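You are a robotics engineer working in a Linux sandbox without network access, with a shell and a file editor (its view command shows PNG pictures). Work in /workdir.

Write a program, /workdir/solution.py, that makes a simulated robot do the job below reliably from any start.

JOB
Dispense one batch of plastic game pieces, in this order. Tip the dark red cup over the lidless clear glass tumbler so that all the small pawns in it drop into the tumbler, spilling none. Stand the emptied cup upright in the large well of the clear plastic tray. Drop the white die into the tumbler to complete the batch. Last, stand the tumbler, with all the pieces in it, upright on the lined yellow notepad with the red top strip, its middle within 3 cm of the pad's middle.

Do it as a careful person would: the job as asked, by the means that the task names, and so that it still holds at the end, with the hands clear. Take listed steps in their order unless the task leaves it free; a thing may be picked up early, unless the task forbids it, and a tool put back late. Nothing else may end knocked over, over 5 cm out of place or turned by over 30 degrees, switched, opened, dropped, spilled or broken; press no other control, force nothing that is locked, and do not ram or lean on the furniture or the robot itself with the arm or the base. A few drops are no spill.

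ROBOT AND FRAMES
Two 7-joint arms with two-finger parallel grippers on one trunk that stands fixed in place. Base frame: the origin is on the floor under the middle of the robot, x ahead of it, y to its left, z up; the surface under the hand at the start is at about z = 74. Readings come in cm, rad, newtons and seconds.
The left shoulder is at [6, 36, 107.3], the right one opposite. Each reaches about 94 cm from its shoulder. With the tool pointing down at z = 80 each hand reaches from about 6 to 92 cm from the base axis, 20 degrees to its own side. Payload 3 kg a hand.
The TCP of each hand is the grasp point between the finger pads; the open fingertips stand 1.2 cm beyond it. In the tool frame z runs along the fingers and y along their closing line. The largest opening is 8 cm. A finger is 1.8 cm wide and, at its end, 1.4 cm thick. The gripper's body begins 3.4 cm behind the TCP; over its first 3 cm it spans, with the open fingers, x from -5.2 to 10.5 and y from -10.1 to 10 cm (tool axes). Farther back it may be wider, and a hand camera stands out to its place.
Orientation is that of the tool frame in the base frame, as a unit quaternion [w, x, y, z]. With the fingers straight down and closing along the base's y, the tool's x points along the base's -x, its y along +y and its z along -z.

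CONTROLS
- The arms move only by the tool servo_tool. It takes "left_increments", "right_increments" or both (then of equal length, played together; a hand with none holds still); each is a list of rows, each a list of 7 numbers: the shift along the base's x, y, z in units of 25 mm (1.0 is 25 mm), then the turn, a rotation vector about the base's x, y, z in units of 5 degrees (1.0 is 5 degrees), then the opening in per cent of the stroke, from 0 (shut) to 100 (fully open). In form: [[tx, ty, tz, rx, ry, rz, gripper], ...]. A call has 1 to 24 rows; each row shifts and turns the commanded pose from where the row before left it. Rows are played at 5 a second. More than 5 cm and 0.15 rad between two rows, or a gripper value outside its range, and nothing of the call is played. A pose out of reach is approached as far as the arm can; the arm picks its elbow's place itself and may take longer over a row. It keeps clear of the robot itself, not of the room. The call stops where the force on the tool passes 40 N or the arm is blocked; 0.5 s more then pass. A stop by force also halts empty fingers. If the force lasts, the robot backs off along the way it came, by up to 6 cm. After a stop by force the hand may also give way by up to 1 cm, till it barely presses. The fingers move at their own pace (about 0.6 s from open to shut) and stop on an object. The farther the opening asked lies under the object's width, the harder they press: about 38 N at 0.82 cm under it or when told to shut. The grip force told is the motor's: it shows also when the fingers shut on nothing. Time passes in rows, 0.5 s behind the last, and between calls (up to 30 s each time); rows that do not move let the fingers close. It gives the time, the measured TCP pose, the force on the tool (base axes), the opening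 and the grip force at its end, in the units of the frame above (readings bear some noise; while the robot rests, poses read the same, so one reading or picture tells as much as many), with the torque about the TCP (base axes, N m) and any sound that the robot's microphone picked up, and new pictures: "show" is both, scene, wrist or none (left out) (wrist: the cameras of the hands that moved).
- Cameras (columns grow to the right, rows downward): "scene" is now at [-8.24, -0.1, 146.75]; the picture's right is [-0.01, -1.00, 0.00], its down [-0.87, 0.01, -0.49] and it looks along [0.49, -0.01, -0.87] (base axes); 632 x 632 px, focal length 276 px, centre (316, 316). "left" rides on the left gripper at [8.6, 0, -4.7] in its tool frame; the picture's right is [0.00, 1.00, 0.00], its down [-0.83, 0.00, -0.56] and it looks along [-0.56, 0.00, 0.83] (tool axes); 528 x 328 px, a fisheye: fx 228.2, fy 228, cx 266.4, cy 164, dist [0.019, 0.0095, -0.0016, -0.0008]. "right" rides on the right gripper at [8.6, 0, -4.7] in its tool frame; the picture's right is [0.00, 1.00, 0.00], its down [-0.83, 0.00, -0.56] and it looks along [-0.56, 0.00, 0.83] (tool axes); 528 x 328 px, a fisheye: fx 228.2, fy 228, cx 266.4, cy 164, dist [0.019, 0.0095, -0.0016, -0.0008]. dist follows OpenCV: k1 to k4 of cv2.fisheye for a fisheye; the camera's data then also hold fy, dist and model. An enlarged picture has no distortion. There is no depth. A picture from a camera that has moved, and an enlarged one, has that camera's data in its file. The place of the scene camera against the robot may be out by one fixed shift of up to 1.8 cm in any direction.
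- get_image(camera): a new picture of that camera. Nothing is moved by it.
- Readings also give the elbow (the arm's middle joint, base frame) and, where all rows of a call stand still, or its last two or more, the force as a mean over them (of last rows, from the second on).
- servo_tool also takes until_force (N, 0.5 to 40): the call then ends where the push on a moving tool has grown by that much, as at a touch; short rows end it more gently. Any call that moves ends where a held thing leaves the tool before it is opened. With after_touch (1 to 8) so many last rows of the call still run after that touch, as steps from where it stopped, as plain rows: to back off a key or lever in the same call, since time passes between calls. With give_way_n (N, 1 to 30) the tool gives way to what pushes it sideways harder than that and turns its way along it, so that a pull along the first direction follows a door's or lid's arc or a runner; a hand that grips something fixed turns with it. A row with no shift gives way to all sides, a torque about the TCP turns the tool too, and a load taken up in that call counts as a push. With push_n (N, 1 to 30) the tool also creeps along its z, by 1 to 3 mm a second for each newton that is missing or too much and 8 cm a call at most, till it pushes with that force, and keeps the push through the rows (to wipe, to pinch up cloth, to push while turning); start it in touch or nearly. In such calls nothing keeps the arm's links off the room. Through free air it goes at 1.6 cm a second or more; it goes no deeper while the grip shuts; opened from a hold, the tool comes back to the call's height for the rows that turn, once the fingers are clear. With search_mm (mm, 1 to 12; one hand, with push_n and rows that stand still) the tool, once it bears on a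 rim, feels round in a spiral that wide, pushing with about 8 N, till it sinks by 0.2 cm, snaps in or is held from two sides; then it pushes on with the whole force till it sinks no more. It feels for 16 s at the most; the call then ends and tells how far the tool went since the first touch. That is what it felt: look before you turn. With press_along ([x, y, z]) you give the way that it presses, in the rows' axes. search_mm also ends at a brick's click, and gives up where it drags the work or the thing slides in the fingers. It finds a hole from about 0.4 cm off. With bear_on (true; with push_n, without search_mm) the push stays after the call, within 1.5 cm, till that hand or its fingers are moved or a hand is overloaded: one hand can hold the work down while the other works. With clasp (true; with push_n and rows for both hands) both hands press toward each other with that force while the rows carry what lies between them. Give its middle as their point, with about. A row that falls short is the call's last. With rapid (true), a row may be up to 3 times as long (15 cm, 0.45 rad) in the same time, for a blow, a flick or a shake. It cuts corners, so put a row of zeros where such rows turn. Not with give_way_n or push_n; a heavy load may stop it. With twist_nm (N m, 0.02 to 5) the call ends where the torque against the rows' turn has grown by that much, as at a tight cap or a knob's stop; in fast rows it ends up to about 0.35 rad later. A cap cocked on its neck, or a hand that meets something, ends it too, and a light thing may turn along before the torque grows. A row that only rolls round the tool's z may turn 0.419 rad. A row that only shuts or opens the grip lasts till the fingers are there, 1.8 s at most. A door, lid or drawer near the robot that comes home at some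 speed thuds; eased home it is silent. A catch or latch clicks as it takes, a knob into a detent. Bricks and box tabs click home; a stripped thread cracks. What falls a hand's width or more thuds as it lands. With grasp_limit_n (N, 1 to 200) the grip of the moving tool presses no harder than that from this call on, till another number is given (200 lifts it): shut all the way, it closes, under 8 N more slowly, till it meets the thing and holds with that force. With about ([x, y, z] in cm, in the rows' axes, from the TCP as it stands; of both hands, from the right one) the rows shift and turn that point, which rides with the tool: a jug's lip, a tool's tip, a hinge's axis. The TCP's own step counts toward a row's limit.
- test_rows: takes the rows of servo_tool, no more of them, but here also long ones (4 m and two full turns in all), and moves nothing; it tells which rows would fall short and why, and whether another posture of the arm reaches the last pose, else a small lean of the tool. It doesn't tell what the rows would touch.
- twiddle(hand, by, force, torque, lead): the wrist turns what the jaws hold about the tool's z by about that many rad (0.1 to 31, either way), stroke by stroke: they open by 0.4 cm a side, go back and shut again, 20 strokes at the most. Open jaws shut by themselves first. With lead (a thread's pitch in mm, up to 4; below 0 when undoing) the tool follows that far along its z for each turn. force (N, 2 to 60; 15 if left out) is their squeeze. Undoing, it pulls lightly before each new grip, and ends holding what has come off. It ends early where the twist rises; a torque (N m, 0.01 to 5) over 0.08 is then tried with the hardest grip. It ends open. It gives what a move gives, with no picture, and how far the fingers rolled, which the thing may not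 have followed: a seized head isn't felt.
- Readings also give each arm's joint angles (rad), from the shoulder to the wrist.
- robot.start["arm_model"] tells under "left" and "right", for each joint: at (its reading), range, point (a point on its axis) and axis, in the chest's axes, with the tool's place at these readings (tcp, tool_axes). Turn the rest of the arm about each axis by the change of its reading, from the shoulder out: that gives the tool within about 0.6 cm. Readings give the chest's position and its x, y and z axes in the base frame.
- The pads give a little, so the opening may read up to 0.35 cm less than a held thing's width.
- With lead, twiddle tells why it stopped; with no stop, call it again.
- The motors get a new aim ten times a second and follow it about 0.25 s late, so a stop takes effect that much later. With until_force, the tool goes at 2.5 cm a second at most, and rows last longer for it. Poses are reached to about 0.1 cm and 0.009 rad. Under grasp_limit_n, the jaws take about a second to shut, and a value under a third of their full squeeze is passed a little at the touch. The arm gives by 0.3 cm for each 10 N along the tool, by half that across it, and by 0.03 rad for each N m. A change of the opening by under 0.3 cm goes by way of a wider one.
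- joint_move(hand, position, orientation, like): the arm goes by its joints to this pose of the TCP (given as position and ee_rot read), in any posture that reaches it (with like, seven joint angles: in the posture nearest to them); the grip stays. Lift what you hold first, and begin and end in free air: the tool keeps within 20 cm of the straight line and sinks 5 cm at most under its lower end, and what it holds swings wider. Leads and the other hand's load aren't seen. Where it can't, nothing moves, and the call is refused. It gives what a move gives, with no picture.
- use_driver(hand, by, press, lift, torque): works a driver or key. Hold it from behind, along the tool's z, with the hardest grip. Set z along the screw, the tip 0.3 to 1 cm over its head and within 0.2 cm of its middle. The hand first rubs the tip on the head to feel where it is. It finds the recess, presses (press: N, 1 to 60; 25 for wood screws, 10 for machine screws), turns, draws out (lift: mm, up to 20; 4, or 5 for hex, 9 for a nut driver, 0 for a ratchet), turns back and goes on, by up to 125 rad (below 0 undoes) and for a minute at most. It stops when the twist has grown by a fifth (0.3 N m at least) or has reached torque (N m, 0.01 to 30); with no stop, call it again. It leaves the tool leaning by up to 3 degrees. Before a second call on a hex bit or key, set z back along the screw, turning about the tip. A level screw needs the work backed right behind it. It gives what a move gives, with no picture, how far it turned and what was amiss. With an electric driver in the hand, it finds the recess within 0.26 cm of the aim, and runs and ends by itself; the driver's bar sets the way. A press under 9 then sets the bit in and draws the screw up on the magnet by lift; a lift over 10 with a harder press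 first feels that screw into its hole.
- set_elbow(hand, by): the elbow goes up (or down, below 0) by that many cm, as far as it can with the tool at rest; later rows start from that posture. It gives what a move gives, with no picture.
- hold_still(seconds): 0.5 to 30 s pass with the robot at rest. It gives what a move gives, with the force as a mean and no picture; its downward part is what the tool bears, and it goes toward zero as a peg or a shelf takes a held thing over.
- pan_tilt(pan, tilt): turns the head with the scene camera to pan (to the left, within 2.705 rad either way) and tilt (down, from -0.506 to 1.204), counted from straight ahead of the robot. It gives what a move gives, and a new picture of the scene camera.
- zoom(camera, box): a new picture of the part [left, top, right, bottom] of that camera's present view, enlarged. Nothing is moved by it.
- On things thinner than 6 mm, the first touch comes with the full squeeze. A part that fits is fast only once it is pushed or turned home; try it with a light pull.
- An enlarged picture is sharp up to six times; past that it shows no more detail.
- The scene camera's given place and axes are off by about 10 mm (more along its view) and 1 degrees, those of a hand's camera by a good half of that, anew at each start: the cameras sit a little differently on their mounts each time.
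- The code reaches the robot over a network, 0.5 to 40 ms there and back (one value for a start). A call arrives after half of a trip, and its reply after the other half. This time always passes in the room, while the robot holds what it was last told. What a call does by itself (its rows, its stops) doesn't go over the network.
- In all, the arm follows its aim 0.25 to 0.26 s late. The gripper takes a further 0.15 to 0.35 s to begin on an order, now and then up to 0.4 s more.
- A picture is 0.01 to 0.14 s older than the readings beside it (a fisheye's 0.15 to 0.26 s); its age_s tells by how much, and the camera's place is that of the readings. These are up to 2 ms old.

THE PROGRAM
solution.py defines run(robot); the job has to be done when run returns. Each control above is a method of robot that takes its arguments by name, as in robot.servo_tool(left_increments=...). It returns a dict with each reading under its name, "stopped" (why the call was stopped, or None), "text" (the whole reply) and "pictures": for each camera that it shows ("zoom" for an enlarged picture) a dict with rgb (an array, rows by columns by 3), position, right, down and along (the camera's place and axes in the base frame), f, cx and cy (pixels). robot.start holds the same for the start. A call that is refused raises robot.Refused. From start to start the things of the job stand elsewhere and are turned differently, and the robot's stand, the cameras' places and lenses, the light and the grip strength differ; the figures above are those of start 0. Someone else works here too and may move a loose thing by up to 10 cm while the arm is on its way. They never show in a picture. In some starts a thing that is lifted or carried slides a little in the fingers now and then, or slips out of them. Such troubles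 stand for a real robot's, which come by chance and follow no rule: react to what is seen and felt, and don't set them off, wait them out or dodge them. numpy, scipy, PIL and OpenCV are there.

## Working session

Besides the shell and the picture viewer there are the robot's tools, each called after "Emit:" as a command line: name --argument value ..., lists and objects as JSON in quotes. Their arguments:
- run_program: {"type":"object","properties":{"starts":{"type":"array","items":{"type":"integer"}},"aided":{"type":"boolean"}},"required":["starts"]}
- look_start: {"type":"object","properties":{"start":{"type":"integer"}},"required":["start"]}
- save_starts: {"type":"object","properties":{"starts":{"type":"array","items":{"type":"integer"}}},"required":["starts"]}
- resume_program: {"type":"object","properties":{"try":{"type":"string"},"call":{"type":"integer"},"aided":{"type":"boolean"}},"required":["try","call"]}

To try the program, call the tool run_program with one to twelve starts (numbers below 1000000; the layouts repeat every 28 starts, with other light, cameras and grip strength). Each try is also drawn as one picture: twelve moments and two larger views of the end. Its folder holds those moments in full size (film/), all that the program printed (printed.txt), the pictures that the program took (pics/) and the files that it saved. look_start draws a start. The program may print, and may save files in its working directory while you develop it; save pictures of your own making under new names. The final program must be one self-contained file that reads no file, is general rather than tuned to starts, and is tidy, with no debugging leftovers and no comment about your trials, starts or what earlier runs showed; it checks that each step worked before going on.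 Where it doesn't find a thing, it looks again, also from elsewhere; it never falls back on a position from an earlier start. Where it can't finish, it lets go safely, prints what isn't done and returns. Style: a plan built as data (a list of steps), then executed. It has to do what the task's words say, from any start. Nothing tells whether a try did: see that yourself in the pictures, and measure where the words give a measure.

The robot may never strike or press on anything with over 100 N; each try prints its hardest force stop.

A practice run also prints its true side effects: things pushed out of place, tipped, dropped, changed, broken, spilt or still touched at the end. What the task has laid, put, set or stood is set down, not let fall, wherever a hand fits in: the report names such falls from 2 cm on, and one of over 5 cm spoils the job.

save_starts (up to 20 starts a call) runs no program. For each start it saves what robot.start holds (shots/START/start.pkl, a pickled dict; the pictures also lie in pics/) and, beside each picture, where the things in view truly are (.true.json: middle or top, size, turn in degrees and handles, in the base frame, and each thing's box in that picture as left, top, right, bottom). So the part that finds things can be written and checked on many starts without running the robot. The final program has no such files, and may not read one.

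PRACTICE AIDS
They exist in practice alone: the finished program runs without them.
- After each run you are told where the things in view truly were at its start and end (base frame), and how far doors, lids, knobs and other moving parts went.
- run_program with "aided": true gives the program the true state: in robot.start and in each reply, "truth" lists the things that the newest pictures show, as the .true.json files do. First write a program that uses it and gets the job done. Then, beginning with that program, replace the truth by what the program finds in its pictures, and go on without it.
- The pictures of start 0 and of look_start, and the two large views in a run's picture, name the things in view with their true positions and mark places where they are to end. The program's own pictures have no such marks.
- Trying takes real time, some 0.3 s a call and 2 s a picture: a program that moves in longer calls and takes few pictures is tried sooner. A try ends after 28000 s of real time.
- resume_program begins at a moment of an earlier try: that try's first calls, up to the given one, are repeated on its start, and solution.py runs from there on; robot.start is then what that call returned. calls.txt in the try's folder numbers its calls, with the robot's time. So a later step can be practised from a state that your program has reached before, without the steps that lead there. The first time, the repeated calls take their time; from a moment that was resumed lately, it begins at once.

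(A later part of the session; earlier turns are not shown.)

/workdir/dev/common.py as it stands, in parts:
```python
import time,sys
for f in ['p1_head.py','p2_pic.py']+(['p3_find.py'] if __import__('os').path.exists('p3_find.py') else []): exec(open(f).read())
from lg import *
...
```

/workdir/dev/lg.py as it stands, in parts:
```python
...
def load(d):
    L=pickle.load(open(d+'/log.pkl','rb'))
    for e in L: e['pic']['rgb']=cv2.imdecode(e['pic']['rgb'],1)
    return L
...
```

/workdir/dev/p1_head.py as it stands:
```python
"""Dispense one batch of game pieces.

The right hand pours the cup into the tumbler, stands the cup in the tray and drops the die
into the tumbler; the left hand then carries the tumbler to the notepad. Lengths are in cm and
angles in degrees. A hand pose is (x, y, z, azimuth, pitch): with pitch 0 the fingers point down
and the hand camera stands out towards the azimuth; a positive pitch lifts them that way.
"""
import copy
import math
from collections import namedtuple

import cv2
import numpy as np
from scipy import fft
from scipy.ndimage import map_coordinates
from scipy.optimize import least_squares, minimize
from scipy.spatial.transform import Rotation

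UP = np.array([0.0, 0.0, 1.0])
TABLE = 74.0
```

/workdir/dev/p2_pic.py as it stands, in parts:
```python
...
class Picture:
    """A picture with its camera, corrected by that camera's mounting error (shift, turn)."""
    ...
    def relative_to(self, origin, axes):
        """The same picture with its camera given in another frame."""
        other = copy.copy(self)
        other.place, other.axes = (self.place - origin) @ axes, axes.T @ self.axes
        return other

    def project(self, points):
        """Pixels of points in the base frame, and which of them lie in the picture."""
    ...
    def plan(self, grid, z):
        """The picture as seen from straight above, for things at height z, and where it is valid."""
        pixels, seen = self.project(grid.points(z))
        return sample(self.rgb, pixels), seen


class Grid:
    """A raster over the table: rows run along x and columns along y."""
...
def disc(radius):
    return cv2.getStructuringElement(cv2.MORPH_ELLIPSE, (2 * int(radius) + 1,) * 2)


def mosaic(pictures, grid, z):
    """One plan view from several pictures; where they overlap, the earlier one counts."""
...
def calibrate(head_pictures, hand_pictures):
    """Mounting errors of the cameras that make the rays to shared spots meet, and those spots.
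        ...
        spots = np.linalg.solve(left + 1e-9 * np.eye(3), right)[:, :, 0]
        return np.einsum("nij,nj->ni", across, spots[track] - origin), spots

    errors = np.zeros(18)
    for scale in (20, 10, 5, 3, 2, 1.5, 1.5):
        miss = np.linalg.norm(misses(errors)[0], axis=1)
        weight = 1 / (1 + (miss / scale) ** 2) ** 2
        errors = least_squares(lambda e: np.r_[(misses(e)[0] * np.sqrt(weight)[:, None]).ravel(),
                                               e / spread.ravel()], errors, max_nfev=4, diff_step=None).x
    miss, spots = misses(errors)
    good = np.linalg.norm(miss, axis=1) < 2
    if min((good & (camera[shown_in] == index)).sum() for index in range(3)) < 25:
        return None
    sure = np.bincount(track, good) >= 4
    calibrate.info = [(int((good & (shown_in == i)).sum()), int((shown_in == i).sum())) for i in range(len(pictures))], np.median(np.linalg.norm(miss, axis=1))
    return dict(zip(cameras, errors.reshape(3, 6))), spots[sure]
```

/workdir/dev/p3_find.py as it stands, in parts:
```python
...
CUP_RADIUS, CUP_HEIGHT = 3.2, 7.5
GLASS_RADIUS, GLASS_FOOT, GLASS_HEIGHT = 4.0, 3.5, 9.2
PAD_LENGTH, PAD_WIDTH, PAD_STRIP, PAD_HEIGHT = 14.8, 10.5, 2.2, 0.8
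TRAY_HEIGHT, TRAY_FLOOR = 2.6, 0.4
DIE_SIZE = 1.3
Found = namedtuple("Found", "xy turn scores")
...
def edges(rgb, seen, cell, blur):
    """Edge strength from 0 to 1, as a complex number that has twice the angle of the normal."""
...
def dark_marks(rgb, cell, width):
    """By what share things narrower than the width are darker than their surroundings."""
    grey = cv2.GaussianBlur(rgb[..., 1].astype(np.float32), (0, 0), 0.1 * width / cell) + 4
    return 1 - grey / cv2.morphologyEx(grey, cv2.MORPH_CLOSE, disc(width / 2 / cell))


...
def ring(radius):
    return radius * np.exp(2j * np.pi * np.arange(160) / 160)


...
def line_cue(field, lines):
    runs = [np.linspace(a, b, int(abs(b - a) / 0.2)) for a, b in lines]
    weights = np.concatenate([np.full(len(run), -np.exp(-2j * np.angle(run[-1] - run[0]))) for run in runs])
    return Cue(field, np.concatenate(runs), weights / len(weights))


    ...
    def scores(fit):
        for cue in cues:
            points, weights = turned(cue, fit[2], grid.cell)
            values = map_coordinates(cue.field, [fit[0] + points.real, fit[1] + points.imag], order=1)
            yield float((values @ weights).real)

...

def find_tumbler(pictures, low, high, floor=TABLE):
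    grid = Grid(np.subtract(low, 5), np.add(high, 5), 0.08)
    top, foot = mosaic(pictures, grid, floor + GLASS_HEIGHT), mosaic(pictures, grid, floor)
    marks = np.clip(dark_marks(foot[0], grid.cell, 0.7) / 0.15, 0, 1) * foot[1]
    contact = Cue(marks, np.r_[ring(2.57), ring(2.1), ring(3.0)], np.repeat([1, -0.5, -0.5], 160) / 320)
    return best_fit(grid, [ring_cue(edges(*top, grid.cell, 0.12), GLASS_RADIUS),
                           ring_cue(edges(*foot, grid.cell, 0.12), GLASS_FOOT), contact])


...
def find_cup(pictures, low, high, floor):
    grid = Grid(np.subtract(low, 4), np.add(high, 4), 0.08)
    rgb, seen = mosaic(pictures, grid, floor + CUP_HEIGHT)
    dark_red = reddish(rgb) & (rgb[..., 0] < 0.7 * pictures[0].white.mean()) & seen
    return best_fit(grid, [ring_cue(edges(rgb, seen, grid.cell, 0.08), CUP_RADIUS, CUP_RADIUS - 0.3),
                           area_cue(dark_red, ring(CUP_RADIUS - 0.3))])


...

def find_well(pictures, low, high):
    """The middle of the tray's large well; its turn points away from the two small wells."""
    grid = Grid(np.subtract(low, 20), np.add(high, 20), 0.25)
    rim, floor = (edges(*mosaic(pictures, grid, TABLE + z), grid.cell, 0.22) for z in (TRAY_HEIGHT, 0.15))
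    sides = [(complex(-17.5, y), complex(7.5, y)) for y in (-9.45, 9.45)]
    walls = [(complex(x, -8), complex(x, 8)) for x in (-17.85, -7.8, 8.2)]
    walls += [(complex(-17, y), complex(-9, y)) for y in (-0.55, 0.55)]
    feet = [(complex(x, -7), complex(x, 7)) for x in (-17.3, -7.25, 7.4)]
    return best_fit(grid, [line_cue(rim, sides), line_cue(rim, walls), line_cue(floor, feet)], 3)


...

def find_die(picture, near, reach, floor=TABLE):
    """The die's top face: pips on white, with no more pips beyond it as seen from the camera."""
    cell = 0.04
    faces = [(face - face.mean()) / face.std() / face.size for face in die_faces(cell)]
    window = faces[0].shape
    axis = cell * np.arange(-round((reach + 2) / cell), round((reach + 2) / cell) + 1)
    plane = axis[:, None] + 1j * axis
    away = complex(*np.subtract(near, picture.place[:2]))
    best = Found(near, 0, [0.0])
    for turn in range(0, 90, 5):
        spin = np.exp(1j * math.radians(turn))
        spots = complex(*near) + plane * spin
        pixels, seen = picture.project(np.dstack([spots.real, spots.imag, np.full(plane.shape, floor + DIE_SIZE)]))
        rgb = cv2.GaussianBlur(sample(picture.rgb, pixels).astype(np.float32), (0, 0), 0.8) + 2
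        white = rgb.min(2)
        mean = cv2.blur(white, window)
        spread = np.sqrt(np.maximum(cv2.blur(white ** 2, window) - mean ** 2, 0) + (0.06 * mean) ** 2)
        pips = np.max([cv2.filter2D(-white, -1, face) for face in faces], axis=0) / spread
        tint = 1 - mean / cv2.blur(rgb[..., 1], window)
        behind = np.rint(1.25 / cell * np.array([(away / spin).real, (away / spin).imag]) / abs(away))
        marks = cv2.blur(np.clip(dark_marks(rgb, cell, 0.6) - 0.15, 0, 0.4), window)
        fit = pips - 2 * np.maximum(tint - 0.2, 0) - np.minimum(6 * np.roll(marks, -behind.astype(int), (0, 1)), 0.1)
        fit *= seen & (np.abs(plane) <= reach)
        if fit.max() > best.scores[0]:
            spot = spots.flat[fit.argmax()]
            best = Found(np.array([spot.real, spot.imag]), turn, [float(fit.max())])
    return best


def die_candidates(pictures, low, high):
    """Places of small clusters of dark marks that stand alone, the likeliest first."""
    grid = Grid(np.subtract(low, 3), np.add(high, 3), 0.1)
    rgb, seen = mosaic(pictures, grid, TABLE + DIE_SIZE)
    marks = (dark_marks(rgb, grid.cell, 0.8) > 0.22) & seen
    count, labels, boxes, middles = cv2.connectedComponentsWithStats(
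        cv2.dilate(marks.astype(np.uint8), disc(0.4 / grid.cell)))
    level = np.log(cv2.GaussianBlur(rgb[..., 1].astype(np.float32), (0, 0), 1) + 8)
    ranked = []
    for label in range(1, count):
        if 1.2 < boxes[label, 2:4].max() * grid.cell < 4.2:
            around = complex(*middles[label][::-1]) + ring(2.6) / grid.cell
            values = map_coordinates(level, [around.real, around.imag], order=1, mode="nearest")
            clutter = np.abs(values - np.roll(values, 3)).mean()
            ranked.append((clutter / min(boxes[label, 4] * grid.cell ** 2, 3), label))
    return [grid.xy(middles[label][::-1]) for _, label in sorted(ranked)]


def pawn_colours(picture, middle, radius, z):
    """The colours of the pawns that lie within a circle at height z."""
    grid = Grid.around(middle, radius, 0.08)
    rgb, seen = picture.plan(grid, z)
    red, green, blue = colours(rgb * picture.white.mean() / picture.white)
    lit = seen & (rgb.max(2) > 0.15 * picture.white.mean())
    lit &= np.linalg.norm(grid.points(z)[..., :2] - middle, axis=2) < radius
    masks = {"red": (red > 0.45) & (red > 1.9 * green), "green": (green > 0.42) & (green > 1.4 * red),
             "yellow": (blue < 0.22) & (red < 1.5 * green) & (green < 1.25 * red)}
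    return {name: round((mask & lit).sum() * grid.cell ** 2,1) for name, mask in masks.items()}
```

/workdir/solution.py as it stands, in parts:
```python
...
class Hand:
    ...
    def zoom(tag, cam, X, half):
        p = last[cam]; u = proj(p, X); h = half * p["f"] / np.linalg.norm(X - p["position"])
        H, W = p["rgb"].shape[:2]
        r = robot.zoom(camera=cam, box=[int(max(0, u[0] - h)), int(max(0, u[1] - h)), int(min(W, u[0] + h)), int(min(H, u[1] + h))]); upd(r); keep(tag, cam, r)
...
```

```bash
cd /workdir/dev; python - <<'E'
s=open('p3_find.py').read()
s=s.replace("def find_tumbler(pictures, low, high, floor=TABLE):","def find_tumbler(pictures, low, high, floor):")
s=s.replace("def find_well(pictures, low, high):","def find_well(pictures, low, high, floor):")
s=s.replace("rim, floor = (edges(*mosaic(pictures, grid, TABLE + z)","rim, base = (edges(*mosaic(pictures, grid, floor + z)").replace("line_cue(floor, feet)","line_cue(base, feet)")
s=s.replace("def find_die(picture, near, reach, floor=TABLE):","def die_face(picture, near, reach, floor):")
a=s.index("def die_candidates(");b=s.index("def pawn_colours(")
s=s[:a]+'''def find_die(pictures, low, high, floor):
    """The best top face at those small clusters of dark marks that stand most alone."""
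    grid = Grid(np.subtract(low, 3), np.add(high, 3), 0.1)
    rgb, seen = mosaic(pictures, grid, floor + DIE_SIZE)
    marks = ((dark_marks(rgb, grid.cell, 0.8) > 0.22) & seen).astype(np.uint8)
    count, _, boxes, middles = cv2.connectedComponentsWithStats(cv2.dilate(marks, disc(0.4 / grid.cell)))
    level = np.log(cv2.GaussianBlur(rgb[..., 1].astype(np.float32), (0, 0), 1) + 8)
    ranked = []
    for label in range(1, count):
        if 1.2 < boxes[label, 2:4].max() * grid.cell < 4.8:
            around = complex(*middles[label][::-1]) + ring(2.6) / grid.cell
            values = map_coordinates(level, [around.real, around.imag], order=1, mode="nearest")
            clutter = np.abs(values - np.roll(values, 3)).mean()
            ranked.append((clutter / min(boxes[label, 4] * grid.cell ** 2, 3), label))
    places = [grid.xy(middles[label][::-1]) for _, label in sorted(ranked)[:10]]
    faces = [die_face(picture, place, 1.8, floor)
             for place in places for picture in pictures if picture.project([*place, floor])[1]]
    return max(faces, key=lambda face: face.scores[0], default=Found(np.array(low), 0, [0.0]))


'''+s[b:]
s=s.replace("return {name: round((mask & lit).sum() * grid.cell ** 2,1) for name, mask in masks.items()}","return {name for name, mask in masks.items() if (mask & lit).sum() * grid.cell ** 2 > 0.3}")
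s+='''

# A fit is trusted if each score reaches "sure", or if their sum reaches "enough" at the known place.
Thing = namedtuple("Thing", "find radius height sure enough")
THINGS = {
    "tumbler": Thing(find_tumbler, GLASS_RADIUS, GLASS_HEIGHT, (0.3, 0.2, -1), 0.4),
    "cup": Thing(find_cup, CUP_RADIUS, CUP_HEIGHT, (0.33, 0.6), 0.8),
    "notepad": Thing(find_pad, 9, PAD_HEIGHT, (0.5, 0.7, 0.45), 1.1),
    "tray": Thing(find_well, 16, TRAY_HEIGHT, (0.45, 0.33, 0.33), 0.9),
    "die": Thing(find_die, 1.5, DIE_SIZE, (0.76,), 0.7),
}
'''
open('p3_find.py','w').write(s)
s=open('p2_pic.py').read()
s=s.replace(", max_nfev=4, diff_step=None)",", max_nfev=4)")
s='\n'.join(l for l in s.split('\n') if 'calibrate.info' not in l)
open('p2_pic.py','w').write(s)
E
cat > p4_hand.py <<'E'


# ---------------------------------------------------------------- hands

SHOULDERS = {"left": np.array([6.0, 36.0]), "right": np.array([6.0, -36.0])}
SAFE_HEIGHT = TABLE + 18

Load = namedtuple("Load", "name least_width grasp")


class Setback(Exception):
    """Something went wrong that another attempt may put right."""


def heading(azimuth):
    return np.array([math.cos(math.radians(azimuth)), math.sin(math.radians(azimuth)), 0.0])


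def make_pose(place, azimuth, pitch=0.0):
    return np.array([*place, azimuth, pitch], float)


def shifted(pose, shift):
    return pose + np.r_[shift, 0, 0]


def at_height(pose, z):
    return shifted(pose, (z - pose[2]) * UP)


def tool_axes(pose):
    ahead, pitch = heading(pose[3]), math.radians(pose[4])
    x = math.cos(pitch) * ahead + math.sin(pitch) * UP
    z = math.sin(pitch) * ahead - math.cos(pitch) * UP
    return np.column_stack([x, np.cross(z, x), z])


def hand_surface(opening):
    """Points on the wrist, palm, camera and fingers, in the tool frame."""
    boxes = [((-2.1, -10.1, -11.5), (2.1, 10.1, -3.4)), ((-5.2, -2.5, -8.3), (-2.1, 2.5, -4.2)),
             ((7.6, -1.3, -7.4), (10.9, 1.3, -3.9)), ((3, -0.6, -9.5), (7.6, 0.6, -6.2)),
             ((-4.7, -4.7, -26), (4.7, 4.7, -11))]
    for side in (1, -1):
        boxes.append(((-0.9, side * opening / 2, -0.6), (0.9, side * (opening / 2 + 1.4), 1.2)))
        boxes.append(((-0.9, side * (opening / 2 + 1), -3.4), (0.9, side * (opening / 2 + 2.6), -0.6)))
    points = []
    for corner, opposite in boxes:
        ticks = [np.linspace(a, b, math.ceil(abs(b - a) / 1.5) + 1) for a, b in zip(corner, opposite)]
        block = np.stack(np.meshgrid(*ticks), -1).reshape(-1, 3)
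        points.append(block[((block == corner) | (block == opposite)).any(1)])
    return np.vstack(points)


def clearance(surface, poses, posts):
    """The least gap between the hand at these poses and posts (x, y, radius, top) on the table."""
    points = np.vstack([surface @ tool_axes(pose).T + pose[:3] for pose in poses])
    if points[:, 2].min() < TABLE + 0.1:
        return -1.0
    posts = posts[np.linalg.norm(posts[:, :2] - poses[0][:2], axis=1) < 30]
    points = points[points[:, 2] < posts[:, 3].max(initial=TABLE) + 3]
    beside = np.linalg.norm(points[:, None, :2] - posts[:, :2], axis=2) - posts[:, 2]
    above = points[:, 2:] - posts[:, 3]
    gaps = np.where((beside > 0) & (above > 0), np.hypot(beside, above), np.maximum(beside, above))
    return gaps.min(initial=3.0)


class Hand:
    """One arm. Its azimuth is counted on without wrapping, so that turns stay in the wrist's range."""

    def __init__(self, robot, side):
        self.robot, self.side = robot, side
        self.opening, self.load = 8.0, None
        self.pose = make_pose(np.zeros(3), 180)
        self.read(robot.start)
        self.adopt_measured_pose()

    def read(self, reply):
        self.place = np.array(reply[f"{self.side}_position"], float)
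        self.axes = Rotation.from_quat(np.roll(reply[f"{self.side}_ee_rot"], -1)).as_matrix()
        self.width = reply[f"{self.side}_width"]
        if self.load and self.width < self.load.least_width:
            name, self.load = self.load.name, None
            self.adopt_measured_pose()
            raise Setback(f"the {name} slipped out of the fingers")

    def adopt_measured_pose(self):
        azimuth = math.degrees(math.atan2(self.axes[0, 1], -self.axes[1, 1]))
        azimuth = self.pose[3] + (azimuth - self.pose[3] + 180) % 360 - 180
        self.pose = make_pose(self.place, azimuth, math.degrees(math.atan2(self.axes[2, 0], -self.axes[2, 2])))

    def bearing(self, xy):
        """The direction in which the arm points when it reaches for a place."""
        dx, dy = xy[:2] - SHOULDERS[self.side]
        return math.degrees(math.atan2(dy, dx))

    def increments(self, poses):
        place, axes, rows = self.place, self.axes, []
        for pose in poses:
            turn = Rotation.from_matrix(tool_axes(pose) @ axes.T).as_rotvec(degrees=True)
            rows.append(np.r_[(pose[:3] - place) / 2.5, turn / 5, self.opening / 8 * 100].tolist())
            place, axes = pose[:3], tool_axes(pose)
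        return {f"{self.side}_increments": rows}

    def can_reach(self, way):
        poses = []
        for start, end in zip([self.pose, *way], way):
            poses.extend(np.linspace(start, end, 2 + int(abs(end[3] - start[3]) / 45))[1:])
        return "every row is in reach" in self.robot.test_rows(**self.increments(poses))["text"]

    def move(self, *way, step=3.5, turn=7.0, **options):
        """Follows the poses smoothly, by at most this step and turn a row. True if a touch ended it."""
        way = np.array([self.pose, *way])
        legs = np.diff(way, axis=0)
        effort = np.maximum(np.linalg.norm(legs[:, :3], axis=1) / step, np.linalg.norm(legs[:, 3:], axis=1) / turn)
        marks = np.r_[0, np.cumsum(effort + 1e-6)]
        calls = math.ceil(marks[-1] / 21)
        for call in range(calls):
            rows = np.arange(1, math.ceil(marks[-1] / calls) + 3)
            pace = np.cumsum(np.minimum(np.minimum(rows, rows[::-1]), 3))
            progress = marks[-1] * (call + pace / pace[-1]) / calls
            poses = np.column_stack([np.interp(progress, marks, column) for column in way.T])
            reply = self.robot.servo_tool(**self.increments(poses), **options)
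            self.pose = poses[-1]
            self.read(reply)
            if reply["stopped"] or np.linalg.norm(self.place - self.pose[:3]) > 2:
                self.adopt_measured_pose()
                if reply["stopped"] and "until_force" in options:
                    return True
                raise Setback(f"the {self.side} arm did not get where it was sent")
        return False

    def route(self, goal, height=SAFE_HEIGHT):
        """The way to a pose over the top of the things; wide turns are made with the fingers down."""
        if np.linalg.norm(goal[:2] - self.pose[:2]) < 1.5 and np.abs(goal[3:] - self.pose[3:]).max() < 6:
            return [goal]
        start, end = (at_height(pose, max(pose[2], height)) for pose in (self.pose, goal))
        middle = (start + end) / 2
        if abs(end[3] - start[3]) > 60:
            middle[4] = np.clip(middle[4], -20, 20)
        return [start, middle, end, goal]

    def travel(self, goal, height=SAFE_HEIGHT):
        pace = {"step": 2.0, "turn": 6.0} if self.load else {}
        self.move(*self.route(goal, height), **pace)

    def first_in_reach(self, ways):
        """The first of these ways that the arm can get to and follow."""
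        for way in ways:
            if self.can_reach([*self.route(way[0]), *way[1:]]):
                return way
        raise Setback(f"the {self.side} hand finds no free way within its reach")

    def settle(self):
        self.read(self.robot.hold_still(seconds=0.5))

    def set_opening(self, opening):
        self.opening = opening
        row = [0.0] * 6 + [opening / 8 * 100]
        self.read(self.robot.servo_tool(**{f"{self.side}_increments": [row] * 5}))

    def take(self, name, least_width, most_width):
        self.set_opening(0.0)
        if not least_width < self.width < most_width:
            raise Setback(f"the fingers missed the {name}")
        self.load = Load(name, least_width, self.pose)

    def release(self, opening):
        self.load = None
        self.set_opening(opening)

    def set_down(self, pose):
        """Lowers the load from above this pose till it touches down."""
        touched = self.move(shifted(pose, 1.2 * UP), step=0.5, until_force=4)
        if not touched and not self.move(shifted(pose, -2 * UP), step=0.25, until_force=4):
            raise Setback(f"the {self.load.name} found no footing")

    def back_off(self, opening):
        """Lets go, and draws the fingers back and up."""
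        self.release(opening)
        self.move(shifted(self.pose, 5 * UP - 3 * tool_axes(self.pose)[:, 2]), step=1.5)


# ---------------------------------------------------------------- eyes

HEAD_TILES = [(42, 0), (42, -38), (42, 38), (75, -18), (75, 18)]


class Eyes:
    """The three cameras."""

    def __init__(self, robot):
        self.robot = robot
        self.mounts = {}

    def whole(self, camera):
        return Picture(camera, self.robot.get_image(camera=camera)["pictures"][camera], self.mounts.get(camera))

    def enlarged(self, camera, box):
        data = self.robot.zoom(camera=camera, box=[int(edge) for edge in box])["pictures"]["zoom"]
        return Picture(camera, data, self.mounts.get(camera))

    def close_up(self, whole, point, radius):
        """The part of a present picture round a point, enlarged where that shows more."""
        pixel, seen = whole.project(point)
        half = radius * whole.focal[0] / np.linalg.norm(point - whole.place)
        if not seen or half > 140:
            return whole
        size = np.array(whole.rgb.shape[1::-1])
        return self.enlarged(whole.camera, [*np.maximum(pixel - half, 0), *np.minimum(pixel + half, size)])

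    def tiles(self, camera):
        """Enlarged pictures that together show what the camera sees of the table."""
        if camera != "scene":
            return [self.enlarged(camera, (left, top, left + 200, top + 200))
                    for top in (0, 100) for left in (164, 0, 328)]
        whole = self.whole(camera)
        return [self.close_up(whole, np.array([*xy, TABLE]), 26) for xy in HEAD_TILES]
E
cat > p5_job.py <<'E'


# ---------------------------------------------------------------- the job

WORK_AREA = (20, -62), (92, 58)
STRAY = 11.0
LOOKOUTS = {"left": make_pose((55, 42, 116), 95, -20), "right": make_pose((55, -44, 116), 265, -20)}
VIEWPOINTS = {
    "left": [make_pose((58, 12, 102), 180), make_pose((55, 5, 100), 100), make_pose((55, 8, 98), 200, 40)],
    "right": [make_pose((58, -25, 102), 180), make_pose((58, -25, 100), 280),
              make_pose((62, -12, 98), 290, 45), make_pose((48, -22, 98), 140, 45)],
}
CUP_PITCH = 65.0
CUP_HOLD = np.array([0.65, 0.0, 1.6])  # the middle of the rim from the TCP: ahead, left, up
POUR = [(65, 3.0), (78, 1.8), (90, 1.0), (105, 0.7), (116, 0.6), (127, 0.6)]  # tilt, lip over the rim
GLASS_HOLD = 2.4  # how far under its rim the tumbler's wall is pinched
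OPENINGS = {"cup": 8.0, "die": 4.0, "tumbler": 3.6}


def local(found, xy):
    """A place in the frame of a thing: along its turn, and across."""
    offset = complex(*(xy - found.xy)) * np.exp(-1j * math.radians(found.turn))
    return np.array([offset.real, offset.imag])


def cup_frame(azimuth):
    return Rotation.from_euler("z", azimuth, degrees=True).as_matrix()


def cup_grasp(xy, floor, azimuth, rim=CUP_HOLD):
    """The hand's pose for a cup that stands at a place, with its rim held so."""
    return make_pose(np.r_[xy, floor + CUP_HEIGHT] - cup_frame(azimuth) @ rim, azimuth, CUP_PITCH)


class Job:
    """What is known of the table, and the actions and checks of the plan."""

    def __init__(self, robot):
        self.robot, self.eyes = robot, Eyes(robot)
        self.left, self.right = Hand(robot, "left"), Hand(robot, "right")
        self.places = {}
        self.clutter = np.zeros((0, 3))
        self.pawns = set()

    # -------- finding things

    def floor_under(self, name):
        """The height of what a thing stands on."""
        if name in ("tray", "notepad") or name not in self.places:
            return TABLE
        xy = self.places[name].xy
        if (np.abs(local(self.places["notepad"], xy)) < (PAD_LENGTH / 2, PAD_WIDTH / 2)).all():
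            return TABLE + PAD_HEIGHT
        if (np.abs(local(self.places["tray"], xy) + (5, 0)) < (13, 9)).all():
            return TABLE + TRAY_FLOOR
        return TABLE

    def recognise(self, name, pictures, low, high):
        """Notes where a thing is, if these pictures show it."""
        thing, known = THINGS[name], self.places.get(name)
        found = thing.find(pictures, low, high, self.floor_under(name))
        confirms = known and math.dist(found.xy, known.xy) < 0.8 and sum(found.scores) > thing.enough
        if not confirms and not np.greater(found.scores, thing.sure).all():
            return False
        self.places[name] = found
        return True

    def glance(self, name, hand):
        """Looks for a thing about its last place, with one camera after another, and moves nothing."""
        thing, xy = THINGS[name], self.places[name].xy
        middle = np.r_[xy, TABLE + thing.height / 2]
        hand.settle()
        other = self.left if hand is self.right else self.right
        for camera in (hand.side, "scene", other.side):
            reach = 3 if name == "die" and camera == hand.side else STRAY
            picture = self.eyes.close_up(self.eyes.whole(camera), middle, reach + thing.radius)
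            if self.recognise(name, [picture], xy - reach, xy + reach):
                return True
        return False

    def search(self, name):
        """Looks over the whole table with the head, and then with the hands from several places."""
        self.let_go()
        self.places.pop(name, None) if name == "die" else None
        if self.recognise(name, self.eyes.tiles("scene"), *WORK_AREA):
            return True
        for hand in (self.right, self.left):
            for pose in VIEWPOINTS[hand.side]:
                hand.travel(pose)
                hand.settle()
                if self.recognise(name, self.eyes.tiles(hand.side), *WORK_AREA):
                    return True
            hand.travel(LOOKOUTS[hand.side])
        return False

    def locate(self, name, hand):
        """Where a thing is now. A wider search frees the hands, so the step then has to begin anew."""
        if name in self.places and self.glance(name, hand):
            return self.places[name]
        if not self.search(name):
            raise Setback(f"the {name} is nowhere to be seen")
        raise Setback(f"the {name} had to be searched for")

    def has_moved(self, name, hand, by):
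        before = self.places[name].xy
        return math.dist(self.locate(name, hand).xy, before) > by

    def obstacles(self, but):
        """Posts (x, y, radius, top) for everything that stands on the table, but one thing."""
        posts = [(x, y, 1.5, z) for x, y, z in self.clutter]
        for name in {"cup", "tumbler"} - {but}:
            posts.append((*self.places[name].xy, THINGS[name].radius, self.floor_under(name) + THINGS[name].height))
        tray = self.places["tray"]
        walls = [*(complex(x, y) for x in np.arange(-18, 9, 2) for y in (-9, 9)),
                 *(complex(x, y) for x in (-18, -8, 8) for y in np.arange(-7, 8, 2))]
        for wall in complex(*tray.xy) + np.array(walls) * np.exp(1j * math.radians(tray.turn)):
            posts.append((wall.real, wall.imag, 0.7, TABLE + TRAY_HEIGHT))
        return np.array(posts)

    def held_cup(self):
        """The middle of the held cup's rim (ahead, left, up), and the colours of the pawns in it."""
        hand = self.right
        hand.settle()
        upright = hand.axes @ tool_axes(make_pose(np.zeros(3), 0, CUP_PITCH)).T
        picture = self.eyes.whole("right").relative_to(hand.place, upright)
        fits = [(find_cup([picture], (0, -0.5), (1.5, 0.5), up - CUP_HEIGHT), up) for up in np.arange(0, 4, 0.2)]
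        found, up = max(fits, key=lambda fit: fit[0].scores[0])
        if found.scores[0] < 0.25:
            raise Setback("the cup sits badly in the fingers")
        return np.r_[found.xy, up + 0.1], pawn_colours(picture, found.xy, 2.0, up - CUP_HEIGHT + 0.8)

    def into_tumbler(self, hand):
        """Pictures of the tumbler's floor, with its middle and height, from one camera after another."""
        middle = np.r_[self.places["tumbler"].xy, self.floor_under("tumbler") + 1.1]
        for camera in (hand.side, "scene", "left" if hand is self.right else "right"):
            yield self.eyes.close_up(self.eyes.whole(camera), middle, 6), middle[:2], middle[2]

    def tumbler_holds_pawns(self, hand):
        seen = set()
        for picture, xy, floor in self.into_tumbler(hand):
            seen |= pawn_colours(picture, xy, 3.4, floor + 0.6)
            if seen >= self.pawns:
                return True
        return False

    # -------- taking and leaving things

    def pick_up(self, name, hand, ways, widths):
        """Goes for a thing, looking again on the way, and lifts it. A way ends in the grasp."""
        self.locate(name, hand)
        hand.set_opening(OPENINGS[name])
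        for _ in range(5):
            near, grasp, *_ = hand.first_in_reach(ways())
            hand.travel(near)
            beside = name != "tumbler" and self.tumbler_strayed(hand)
            if self.has_moved(name, hand, 0.35) or beside:
                continue
            blocked = hand.move(grasp, step=1.0, until_force=6)
            if blocked or name != "die" and self.has_moved(name, hand, 0.6):
                hand.move(near, step=1.5)
                continue
            hand.take(name, *widths)
            hand.move(shifted(grasp, 2 * UP), step=1.0)
            return
        raise Setback(f"the hand could not get at the {name}")

    def tumbler_strayed(self, hand):
        before = self.places["tumbler"].xy
        return self.glance("tumbler", hand) and math.dist(self.places["tumbler"].xy, before) > 1

    def let_go(self):
        """Puts back what the hands hold, and takes them clear of the table."""
        for hand in (self.right, self.left):
            if hand.load:
                name, _, grasp = hand.load
                height = grasp[2] + 3 if name == "tumbler" else SAFE_HEIGHT
                hand.travel(shifted(grasp, 3 * UP), height)
                hand.set_down(grasp)
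                hand.back_off(OPENINGS[name])
            elif hand.opening == 0:
                hand.back_off(max(hand.width + 2, 4) if hand.width < 5 else 8.0)
            if not np.allclose(hand.pose, LOOKOUTS[hand.side]):
                hand.travel(LOOKOUTS[hand.side])
                hand.settle()

    # -------- the survey

    def survey(self):
        self.robot.pan_tilt(pan=0.0, tilt=0.95)
        self.eyes.mounts = {}
        self.let_go()
        tiles = self.eyes.tiles("scene")
        views = [Picture(side, self.robot.start["pictures"][side]) for side in SHOULDERS]
        for hand in (self.left, self.right):
            for pose in VIEWPOINTS[hand.side]:
                hand.travel(pose)
                hand.settle()
                views.append(self.eyes.whole(hand.side))
            hand.travel(LOOKOUTS[hand.side])
        calibration = calibrate(tiles, views)
        if calibration is None:
            raise Setback("the cameras share too few landmarks")
        self.eyes.mounts, spots = calibration
        for name in ("tray", "notepad", "tumbler", "cup"):
            if not self.recognise(name, tiles, *WORK_AREA) and not self.search(name):
                raise Setback(f"the {name} is nowhere to be seen")
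        raised = spots[(spots[:, 2] > TABLE + 1.5) & (spots[:, 2] < SAFE_HEIGHT - 5)]
        company = (np.linalg.norm(raised[:, None] - raised, axis=2) < 3).sum(1)
        apart = [np.linalg.norm(raised[:, :2] - self.places[name].xy, axis=1) > 6 for name in ("cup", "tumbler")]
        self.clutter = raised[(company > 3) & apart[0] & apart[1]]

    def surveyed(self):
        return bool(self.eyes.mounts) and {"tray", "notepad", "tumbler", "cup"} <= set(self.places)

    # -------- the cup

    def ways_to_cup(self):
        xy, floor = self.places["cup"].xy, self.floor_under("cup")
        surface, posts, ranked = hand_surface(OPENINGS["cup"]), self.obstacles("cup"), []
        for turn in range(60, 341, 10):
            grasp = cup_grasp(xy, floor, self.right.bearing(xy) + turn)
            near = shifted(grasp, 6 * UP - 4 * heading(grasp[3]))
            gap = clearance(surface, [grasp, (grasp + near) / 2, near], posts)
            if gap > 0.3:
                ranked.append((abs(turn - 100) / 60 - gap, turn, [near, grasp]))
        return [way for _, _, way in sorted(ranked)]

    def hold_cup(self):
        if not self.right.load:
            self.pick_up("cup", self.right, self.ways_to_cup, (5.0, 6.8))

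    def ways_to_pour(self, rim):
        """The cup tips about its lip, which stays over the near half of the tumbler's mouth."""
        mouth = np.r_[self.places["tumbler"].xy, self.floor_under("tumbler") + GLASS_HEIGHT]
        lip = tool_axes(make_pose(np.zeros(3), 0, CUP_PITCH)).T @ (rim + (CUP_RADIUS, 0, 0))
        for turn in (260, 250, 270, 240, 280, 230, 290, 300, 210, 190):
            azimuth = self.right.bearing(mouth) + turn
            way = [make_pose(mouth + over * UP - 1.3 * heading(azimuth), azimuth, CUP_PITCH - tilt)
                   for tilt, over in POUR]
            yield [shifted(pose, -tool_axes(pose) @ lip) for pose in way]

    def pour(self):
        hand = self.right
        self.locate("tumbler", hand)
        self.hold_cup()
        rim, pawns = self.held_cup()
        self.pawns |= pawns
        for _ in range(5):
            way = hand.first_in_reach(self.ways_to_pour(rim))
            hand.travel(way[0])
            before, (rim, _) = rim, self.held_cup()
            if not self.has_moved("tumbler", hand, 0.4) and math.dist(rim, before) < 0.45:
                break
        else:
            raise Setback("the cup did not come to rest over the tumbler")
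        hand.move(*way[1:], step=1.0, turn=2.6)
        hand.settle()
        hand.move(*way[-2::-1], step=2.0, turn=6.0)

    def pawns_poured(self):
        hand = self.right
        hand.settle()
        arrived = self.tumbler_holds_pawns(hand)
        xy = (self.places["tumbler"].xy + self.places["tray"].xy) / 2
        upright, = hand.first_in_reach([make_pose((*xy, SAFE_HEIGHT), hand.bearing(xy) + turn, CUP_PITCH)]
                                       for turn in (290, 305, 275, 320))
        hand.travel(upright)
        return arrived and not self.held_cup()[1]

    def ways_into_well(self, rim):
        well = self.places["tray"].xy
        bearing, surface, posts = self.right.bearing(well), hand_surface(OPENINGS["cup"]), self.obstacles("cup")
        for nearer in (0, 1.5, 3):
            for turn in (325, 335, 342, 310, 295, 280):
                stand = cup_grasp(well - nearer * heading(bearing)[:2], TABLE + TRAY_FLOOR, bearing + turn, rim)
                if clearance(surface, [stand], posts) > 0.3:
                    yield [shifted(stand, 5 * UP), stand]

    def stand_cup(self):
        hand = self.right
        self.locate("tray", hand)
        self.hold_cup()
        for _ in range(5):
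            rim, _ = self.held_cup()
            above, stand = hand.first_in_reach(self.ways_into_well(rim))
            hand.travel(above)
            if not self.has_moved("tray", hand, 1.0):
                break
        else:
            raise Setback("the cup did not come to rest over the tray")
        hand.set_down(stand)
        if hand.place[2] > stand[2] + 1.6:
            raise Setback("the cup met the tray's wall")
        self.places["cup"] = Found((stand[:3] + cup_frame(stand[3]) @ rim)[:2], 0, [])
        hand.back_off(OPENINGS["cup"])

    def cup_in_well(self):
        cup = self.locate("cup", self.right)
        self.let_go()
        return (np.abs(local(self.locate("tray", self.right), cup.xy)) < (4.5, 5.5)).all()

    # -------- the die

    def ways_to_die(self):
        die, floor = self.places["die"], self.floor_under("die")
        surface, posts, ranked = hand_surface(OPENINGS["die"]), self.obstacles("die"), []
        bearing = self.right.bearing(die.xy)
        for azimuth in die.turn + np.arange(-90, 450, 15):
            for pitch in (0, -20, 20, -35, 35, 48) if 90 <= azimuth - bearing <= 330 else ():
                lean = math.radians(pitch)
                height = 0.2 + 1.2 * math.cos(lean) + 0.9 * abs(math.sin(lean))
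                back = math.tan(lean) * (height - DIE_SIZE / 2) * heading(azimuth)
                grasp = make_pose(np.r_[die.xy, floor + height] - back, azimuth, pitch)
                near = shifted(grasp, -7 * tool_axes(grasp)[:, 2])
                gap = clearance(surface, [grasp, (grasp + near) / 2, near, shifted(near, 3 * UP)], posts)
                askew = abs((azimuth - die.turn + 45) % 90 - 45)
                cost = askew / 25 + abs(pitch) / 30 + abs(azimuth - bearing - 190) / 200 - min(gap, 2.5)
                if gap > 0.2:
                    ranked.append((cost, len(ranked), [near, grasp]))
        return [way for _, _, way in sorted(ranked)[:20]]

    def ways_over_tumbler(self):
        mouth = np.r_[self.places["tumbler"].xy, self.floor_under("tumbler") + GLASS_HEIGHT]
        for turn in (190, 220, 160, 250):
            yield [make_pose(mouth + over * UP, self.right.bearing(mouth) + turn) for over in (4, -1)]

    def drop_die(self):
        hand = self.right
        if not self.search("die"):
            raise Setback("the die is nowhere to be seen")
        if math.dist(self.places["die"].xy, self.locate("tumbler", hand).xy) < 3.7:
            return
        self.pick_up("die", hand, self.ways_to_die, (0.8, 2.0))
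        hand.move(shifted(hand.pose, -4 * tool_axes(hand.pose)[:, 2]), step=2.0)
        for _ in range(5):
            over, inside = hand.first_in_reach(self.ways_over_tumbler())
            hand.travel(over, over[2])
            if not self.has_moved("tumbler", hand, 0.4):
                break
        else:
            raise Setback("the die did not come to rest over the tumbler")
        if hand.move(inside, step=1.0, until_force=6):
            raise Setback("the fingers met the tumbler")
        hand.release(2.2)
        hand.move(shifted(over, 7 * UP), step=2.0)

    def die_in_tumbler(self):
        """The die shows in the tumbler or, where the pawns hide it there, nowhere else."""
        self.right.settle()
        if any(die_face(picture, xy, 2.9, floor).scores[0] > 0.76
               for picture, xy, floor in self.into_tumbler(self.right)):
            return True
        return not self.search("die") or math.dist(self.places["die"].xy, self.places["tumbler"].xy) < 3.7

    # -------- the tumbler

    def ways_to_tumbler(self):
        """The fingers pinch the wall, one inside and one outside, and keep their azimuth to the pad."""
        glass, pad = self.places["tumbler"].xy, self.places["notepad"].xy
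        mouth = np.r_[glass, self.floor_under("tumbler") + GLASS_HEIGHT]
        for turn in (180, 210, 150, 240, 120):
            azimuth = self.left.bearing((glass + pad) / 2) + turn
            grasp = make_pose(mouth - GLASS_HOLD * UP + (GLASS_RADIUS - 0.3) * heading(azimuth - 90), azimuth)
            yield [shifted(grasp, 7 * UP), grasp, shifted(grasp, np.r_[pad - glass, PAD_HEIGHT])]

    def stand_tumbler(self):
        hand = self.left
        self.right.travel(LOOKOUTS["right"])
        self.locate("notepad", hand)
        self.pick_up("tumbler", hand, self.ways_to_tumbler, (0.15, 1.5))
        beside = hand.pose[:2] - self.places["tumbler"].xy
        for _ in range(5):
            pad = self.places["notepad"].xy
            stand = make_pose((*(pad + beside), TABLE + PAD_HEIGHT + GLASS_HEIGHT - GLASS_HOLD), hand.pose[3])
            path = np.linspace(hand.pose[:2] - beside, pad, 40)
            tops = [top for x, y, radius, top in self.obstacles("tumbler")
                    if np.linalg.norm(path - (x, y), axis=1).min() < radius + GLASS_RADIUS + 1]
            above = at_height(stand, max([TABLE + PAD_HEIGHT, *tops]) + 2.2 + GLASS_HEIGHT - GLASS_HOLD)
            hand.travel(above, above[2])
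            if not self.has_moved("notepad", hand, 0.7):
                break
        else:
            raise Setback("the tumbler did not come to rest over the notepad")
        hand.set_down(stand)
        self.places["tumbler"] = Found(pad, 0, [])
        hand.back_off(3.0)

    def tumbler_on_pad(self):
        hand = self.left
        hand.move(shifted(hand.pose, 6 * UP))
        glass = self.locate("tumbler", hand)
        filled = self.tumbler_holds_pawns(hand)
        self.let_go()
        return filled and math.dist(glass.xy, self.locate("notepad", hand).xy) < 2


# ---------------------------------------------------------------- the plan

Step = namedtuple("Step", "goal act check attempts")

PLAN = [
    Step("find the things on the table", Job.survey, Job.surveyed, 2),
    Step("pour the pawns into the tumbler", Job.pour, Job.pawns_poured, 5),
    Step("stand the cup in the tray's large well", Job.stand_cup, Job.cup_in_well, 5),
    Step("drop the die into the tumbler", Job.drop_die, Job.die_in_tumbler, 6),
    Step("stand the tumbler on the notepad", Job.stand_tumbler, Job.tumbler_on_pad, 5),
]


def carry_out(step, job):
    """Tries a step till its check passes; after a setback it begins anew with free hands."""
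    setback = False
    for _ in range(step.attempts):
        try:
            if setback:
                job.let_go()
            setback = False
            step.act(job)
            if step.check(job):
                return True
            print(f"Checked and not yet done: {step.goal}.")
        except (Setback, job.robot.Refused) as trouble:
            print(f"Setback while trying to {step.goal}: {trouble}.")
            setback = True
    return False


def run(robot):
    job = Job(robot)
    remaining = list(PLAN)
    while remaining and carry_out(remaining[0], job):
        remaining.pop(0)
    try:
        job.let_go()
    except (Setback, robot.Refused) as trouble:
        print(f"The hands are not clear: {trouble}.")
    if remaining:
        print("Not done: " + "; ".join(step.goal for step in remaining) + ".")
    else:
        print("The batch is dispensed.")
E
cat > p9_log.py <<'E'


# ---- dev logging
import pickle as _pk, time as _tm
_LOG, _TXT, _T, _NOW = [], [], {}, [0.0]
_NAMES = {"tumbler": "tumbler", "cup": "dice cup", "notepad": "notepad", "tray": "large tray well", "die": "die"}
def _say(*a):
    _TXT.append("%6.1f " % _NOW[0] + " ".join(str(x) for x in a))
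class _Spy:
    def __init__(s, r): s._r, s.start, s.Refused = r, r.start, r.Refused; s._see(r.start)
    def _see(s, r):
        _NOW[0] = r.get("time_s", _NOW[0])
        for t in r.get("truth", []): _T[t["name"]] = dict(t, c=np.array(t.get("centre", t.get("top", [0, 0, 0]))))
    def __getattr__(s, n):
        def call(**k):
            r = getattr(s._r, n)(**k); s._see(r)
            if n == "test_rows" and "every row is in reach" not in r["text"]: _say("   noreach", r["text"][:110].replace("\n", " "))
            if n != "test_rows":
                if r.get("stopped"): _say("   STOP", r["stopped"][:100], *[(r[h + "_position"], r[h + "_width"], r[h + "_force"]) for h in ("left", "right") if h + "_increments" in k])
                for l in r["text"].split("\n"):
                    if "heard" in l: _say("   ", l[:100])
            return r
        return call
def _pack(p):
    q = dict(p.__dict__); q["rgb"] = cv2.imencode(".jpg", p.rgb, [1, 96])[1]; return q
def _wrap_find(name):
    f = THINGS[name].find
    def g(pictures, low, high, floor):
        r = f(pictures, low, high, floor); t = _T.get(_NAMES[name])
        _say("find", name, pictures[0].camera, len(pictures), "zoom" if pictures[0].dist is None else "fish", r.xy, "%.0f" % r.turn, np.array(r.scores), "" if t is None else "err %.2f" % math.dist(r.xy, t["c"][:2]))
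        _LOG.append(dict(name=name, t=_NOW[0], pics=[_pack(p) for p in pictures], low=low, high=high, floor=floor, found=tuple(r), truth=t))
        return r
    THINGS[name] = THINGS[name]._replace(find=g)
for _n in THINGS: _wrap_find(_n)
def _trace(cls, n, show=True):
    f = getattr(cls, n)
    def g(self, *a, **k):
        r = f(self, *a, **k); _say(n, *[x for x in a if isinstance(x, (str, float, int))], "->", r if show else "", *((self.pose, self.width) if cls is Hand else ())); return r
    setattr(cls, n, g)
for _n in ("held_cup", "tumbler_holds_pawns", "search"): _trace(Job, _n)
for _n in ("take", "release", "travel", "set_down"): _trace(Hand, _n, False)
_df = die_face
def die_face(p, near, reach, floor):
    r = _df(p, near, reach, floor)
    if reach > 2: _say("face", p.camera, r.xy, np.array(r.scores))
    return r
_print = print
def print(*a): _say("PRINT", *a); _print(*a)
_run = run
def run(robot):
    np.set_printoptions(precision=2, suppress=True, linewidth=200)
    try: _run(_Spy(robot))
    finally:
        open("out.txt", "w").write("\n".join(_TXT) + "\n"); _pk.dump(_LOG, open("finds.pkl", "wb"))
E
cat > mk.sh <<'E'
#!/bin/bash
cd /workdir/dev
cat p1_head.py p2_pic.py p3_find.py p4_hand.py p5_job.py $@ > ../solution.py && python -c "import ast;ast.parse(open('../solution.py').read())" && (cd ..; python -c "import solution") && wc -l ../solution.py
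E
chmod +x mk.sh; ./mk.sh p9_log.py; df -h /workdir | tail -1
```

```text
1134 ../solution.py
/dev/vda        252G  2.0G   80G   3% /
```

Emit:
run_program --starts '[11,34]' --aided true

```text
start 11: the program ran to its end; ended at 424 s after 290 calls; force stops 0; side effects: none; picture: runs/008_start11/film.png
truly, at the start (base frame, cm): dice cup middle [47.0, -7.0, 77.8], turned -90.0 degrees; tumbler middle [37.2, -9.9, 78.6], turned 152.0 degrees; green pawn middle [45.9, -6.7, 74.9], turned -18.0 degrees; yellow pawn middle [47.1, -6.0, 74.9], turned -95.0 degrees; large tray well top [79.0, 6.9, 74.3], turned -85.0 degrees; die middle [44.9, -19.9, 74.6], turned 61.0 degrees; notepad middle [46.2, 25.2, 74.4], turned -72.0 degrees; clear game tray middle [74.0, 6.5, 75.3], turned -85.0 degrees; jar lid middle [91.0, 28.0, 84.4], turned -90.0 degrees
truly, at the end (base frame, cm): dice cup middle [47.0, -6.6, 77.8], turned -90.0 degrees; tumbler middle [37.2, -9.9, 78.6], turned 152.0 degrees; large tray well top [79.0, 6.9, 74.3], turned -85.0 degrees; die middle [44.9, -19.9, 74.6], turned 61.0 degrees; notepad middle [46.2, 25.2, 74.4], turned -72.0 degrees; sponge middle [67.0, 55.0, 75.6]
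truly, parts that move: game box lid turns from 0 (shut) to 150 (open) degrees: -0 at the start, -0 to -0 on the way, -0 at the end; dial turns from 0 (shut) to 355 (open) degrees: 0 at the start, 0 to 0 on the way, 0 at the end
Setback while trying to stand the cup in the tray's large well: the tray had to be searched for.
Setback while trying to stand the cup in the tray's large well: the tray had to be searched for.
Setback while trying to stand the cup in the tray's large well: the tray had to be searched for.
Setback while trying to stand the cup in the tray's large well: the tray had to be searched for.
Setback while trying to stand the cup in the tray's large well: the tray had to be searched for.
Not done: stand the cup in the tray's large well; drop the die into the tumbler; stand the tumbler on the notepad.

start 34: the program ran to its end; ended at 445 s after 299 calls; force stops 0; side effects: none; picture: runs/008_start34/film.png
truly, at the start (base frame, cm): dice cup middle [47.0, -12.0, 77.8], turned -90.0 degrees; tumbler middle [40.1, -1.2, 78.6], turned -170.0 degrees; green pawn middle [45.9, -11.7, 74.9], turned -18.0 degrees; yellow pawn middle [47.1, -11.0, 74.9], turned -95.0 degrees; large tray well top [79.0, 1.9, 74.3], turned -85.0 degrees; die middle [56.2, -29.0, 74.6], turned -108.0 degrees; notepad middle [37.1, 37.5, 74.4], turned -174.0 degrees; game box lid middle [74.9, -23.4, 77.7], turned to -0.0 degrees (shut 0.0, open 150.0); game box middle [75.5, -23.5, 75.8], turned -97.0 degrees; jar lid middle [91.0, 23.0, 84.4], turned -90.0 degrees
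truly, at the end (base frame, cm): dice cup middle [47.1, -11.7, 77.8], turned -91.0 degrees; tumbler middle [40.1, -1.2, 78.6], turned -170.0 degrees; large tray well top [79.0, 1.9, 74.3], turned -85.0 degrees; die middle [56.2, -29.0, 74.6], turned -108.0 degrees; notepad middle [37.1, 37.5, 74.4], turned -174.0 degrees; sponge middle [67.0, 50.0, 75.6]
truly, parts that move: game box lid turns from 0 (shut) to 150 (open) degrees: -0 at the start, -0 to -0 on the way, -0 at the end; dial turns from 0 (shut) to 355 (open) degrees: 0 at the start, 0 to 0 on the way, 0 at the end
Setback while trying to stand the cup in the tray's large well: the tray had to be searched for.
Setback while trying to stand the cup in the tray's large well: the tray had to be searched for.
Setback while trying to stand the cup in the tray's large well: the tray had to be searched for.
Setback while trying to stand the cup in the tray's large well: the tray had to be searched for.
Setback while trying to stand the cup in the tray's large well: the tray had to be searched for.
Not done: stand the cup in the tray's large well; drop the die into the tumbler; stand the tumbler on the notepad.
```

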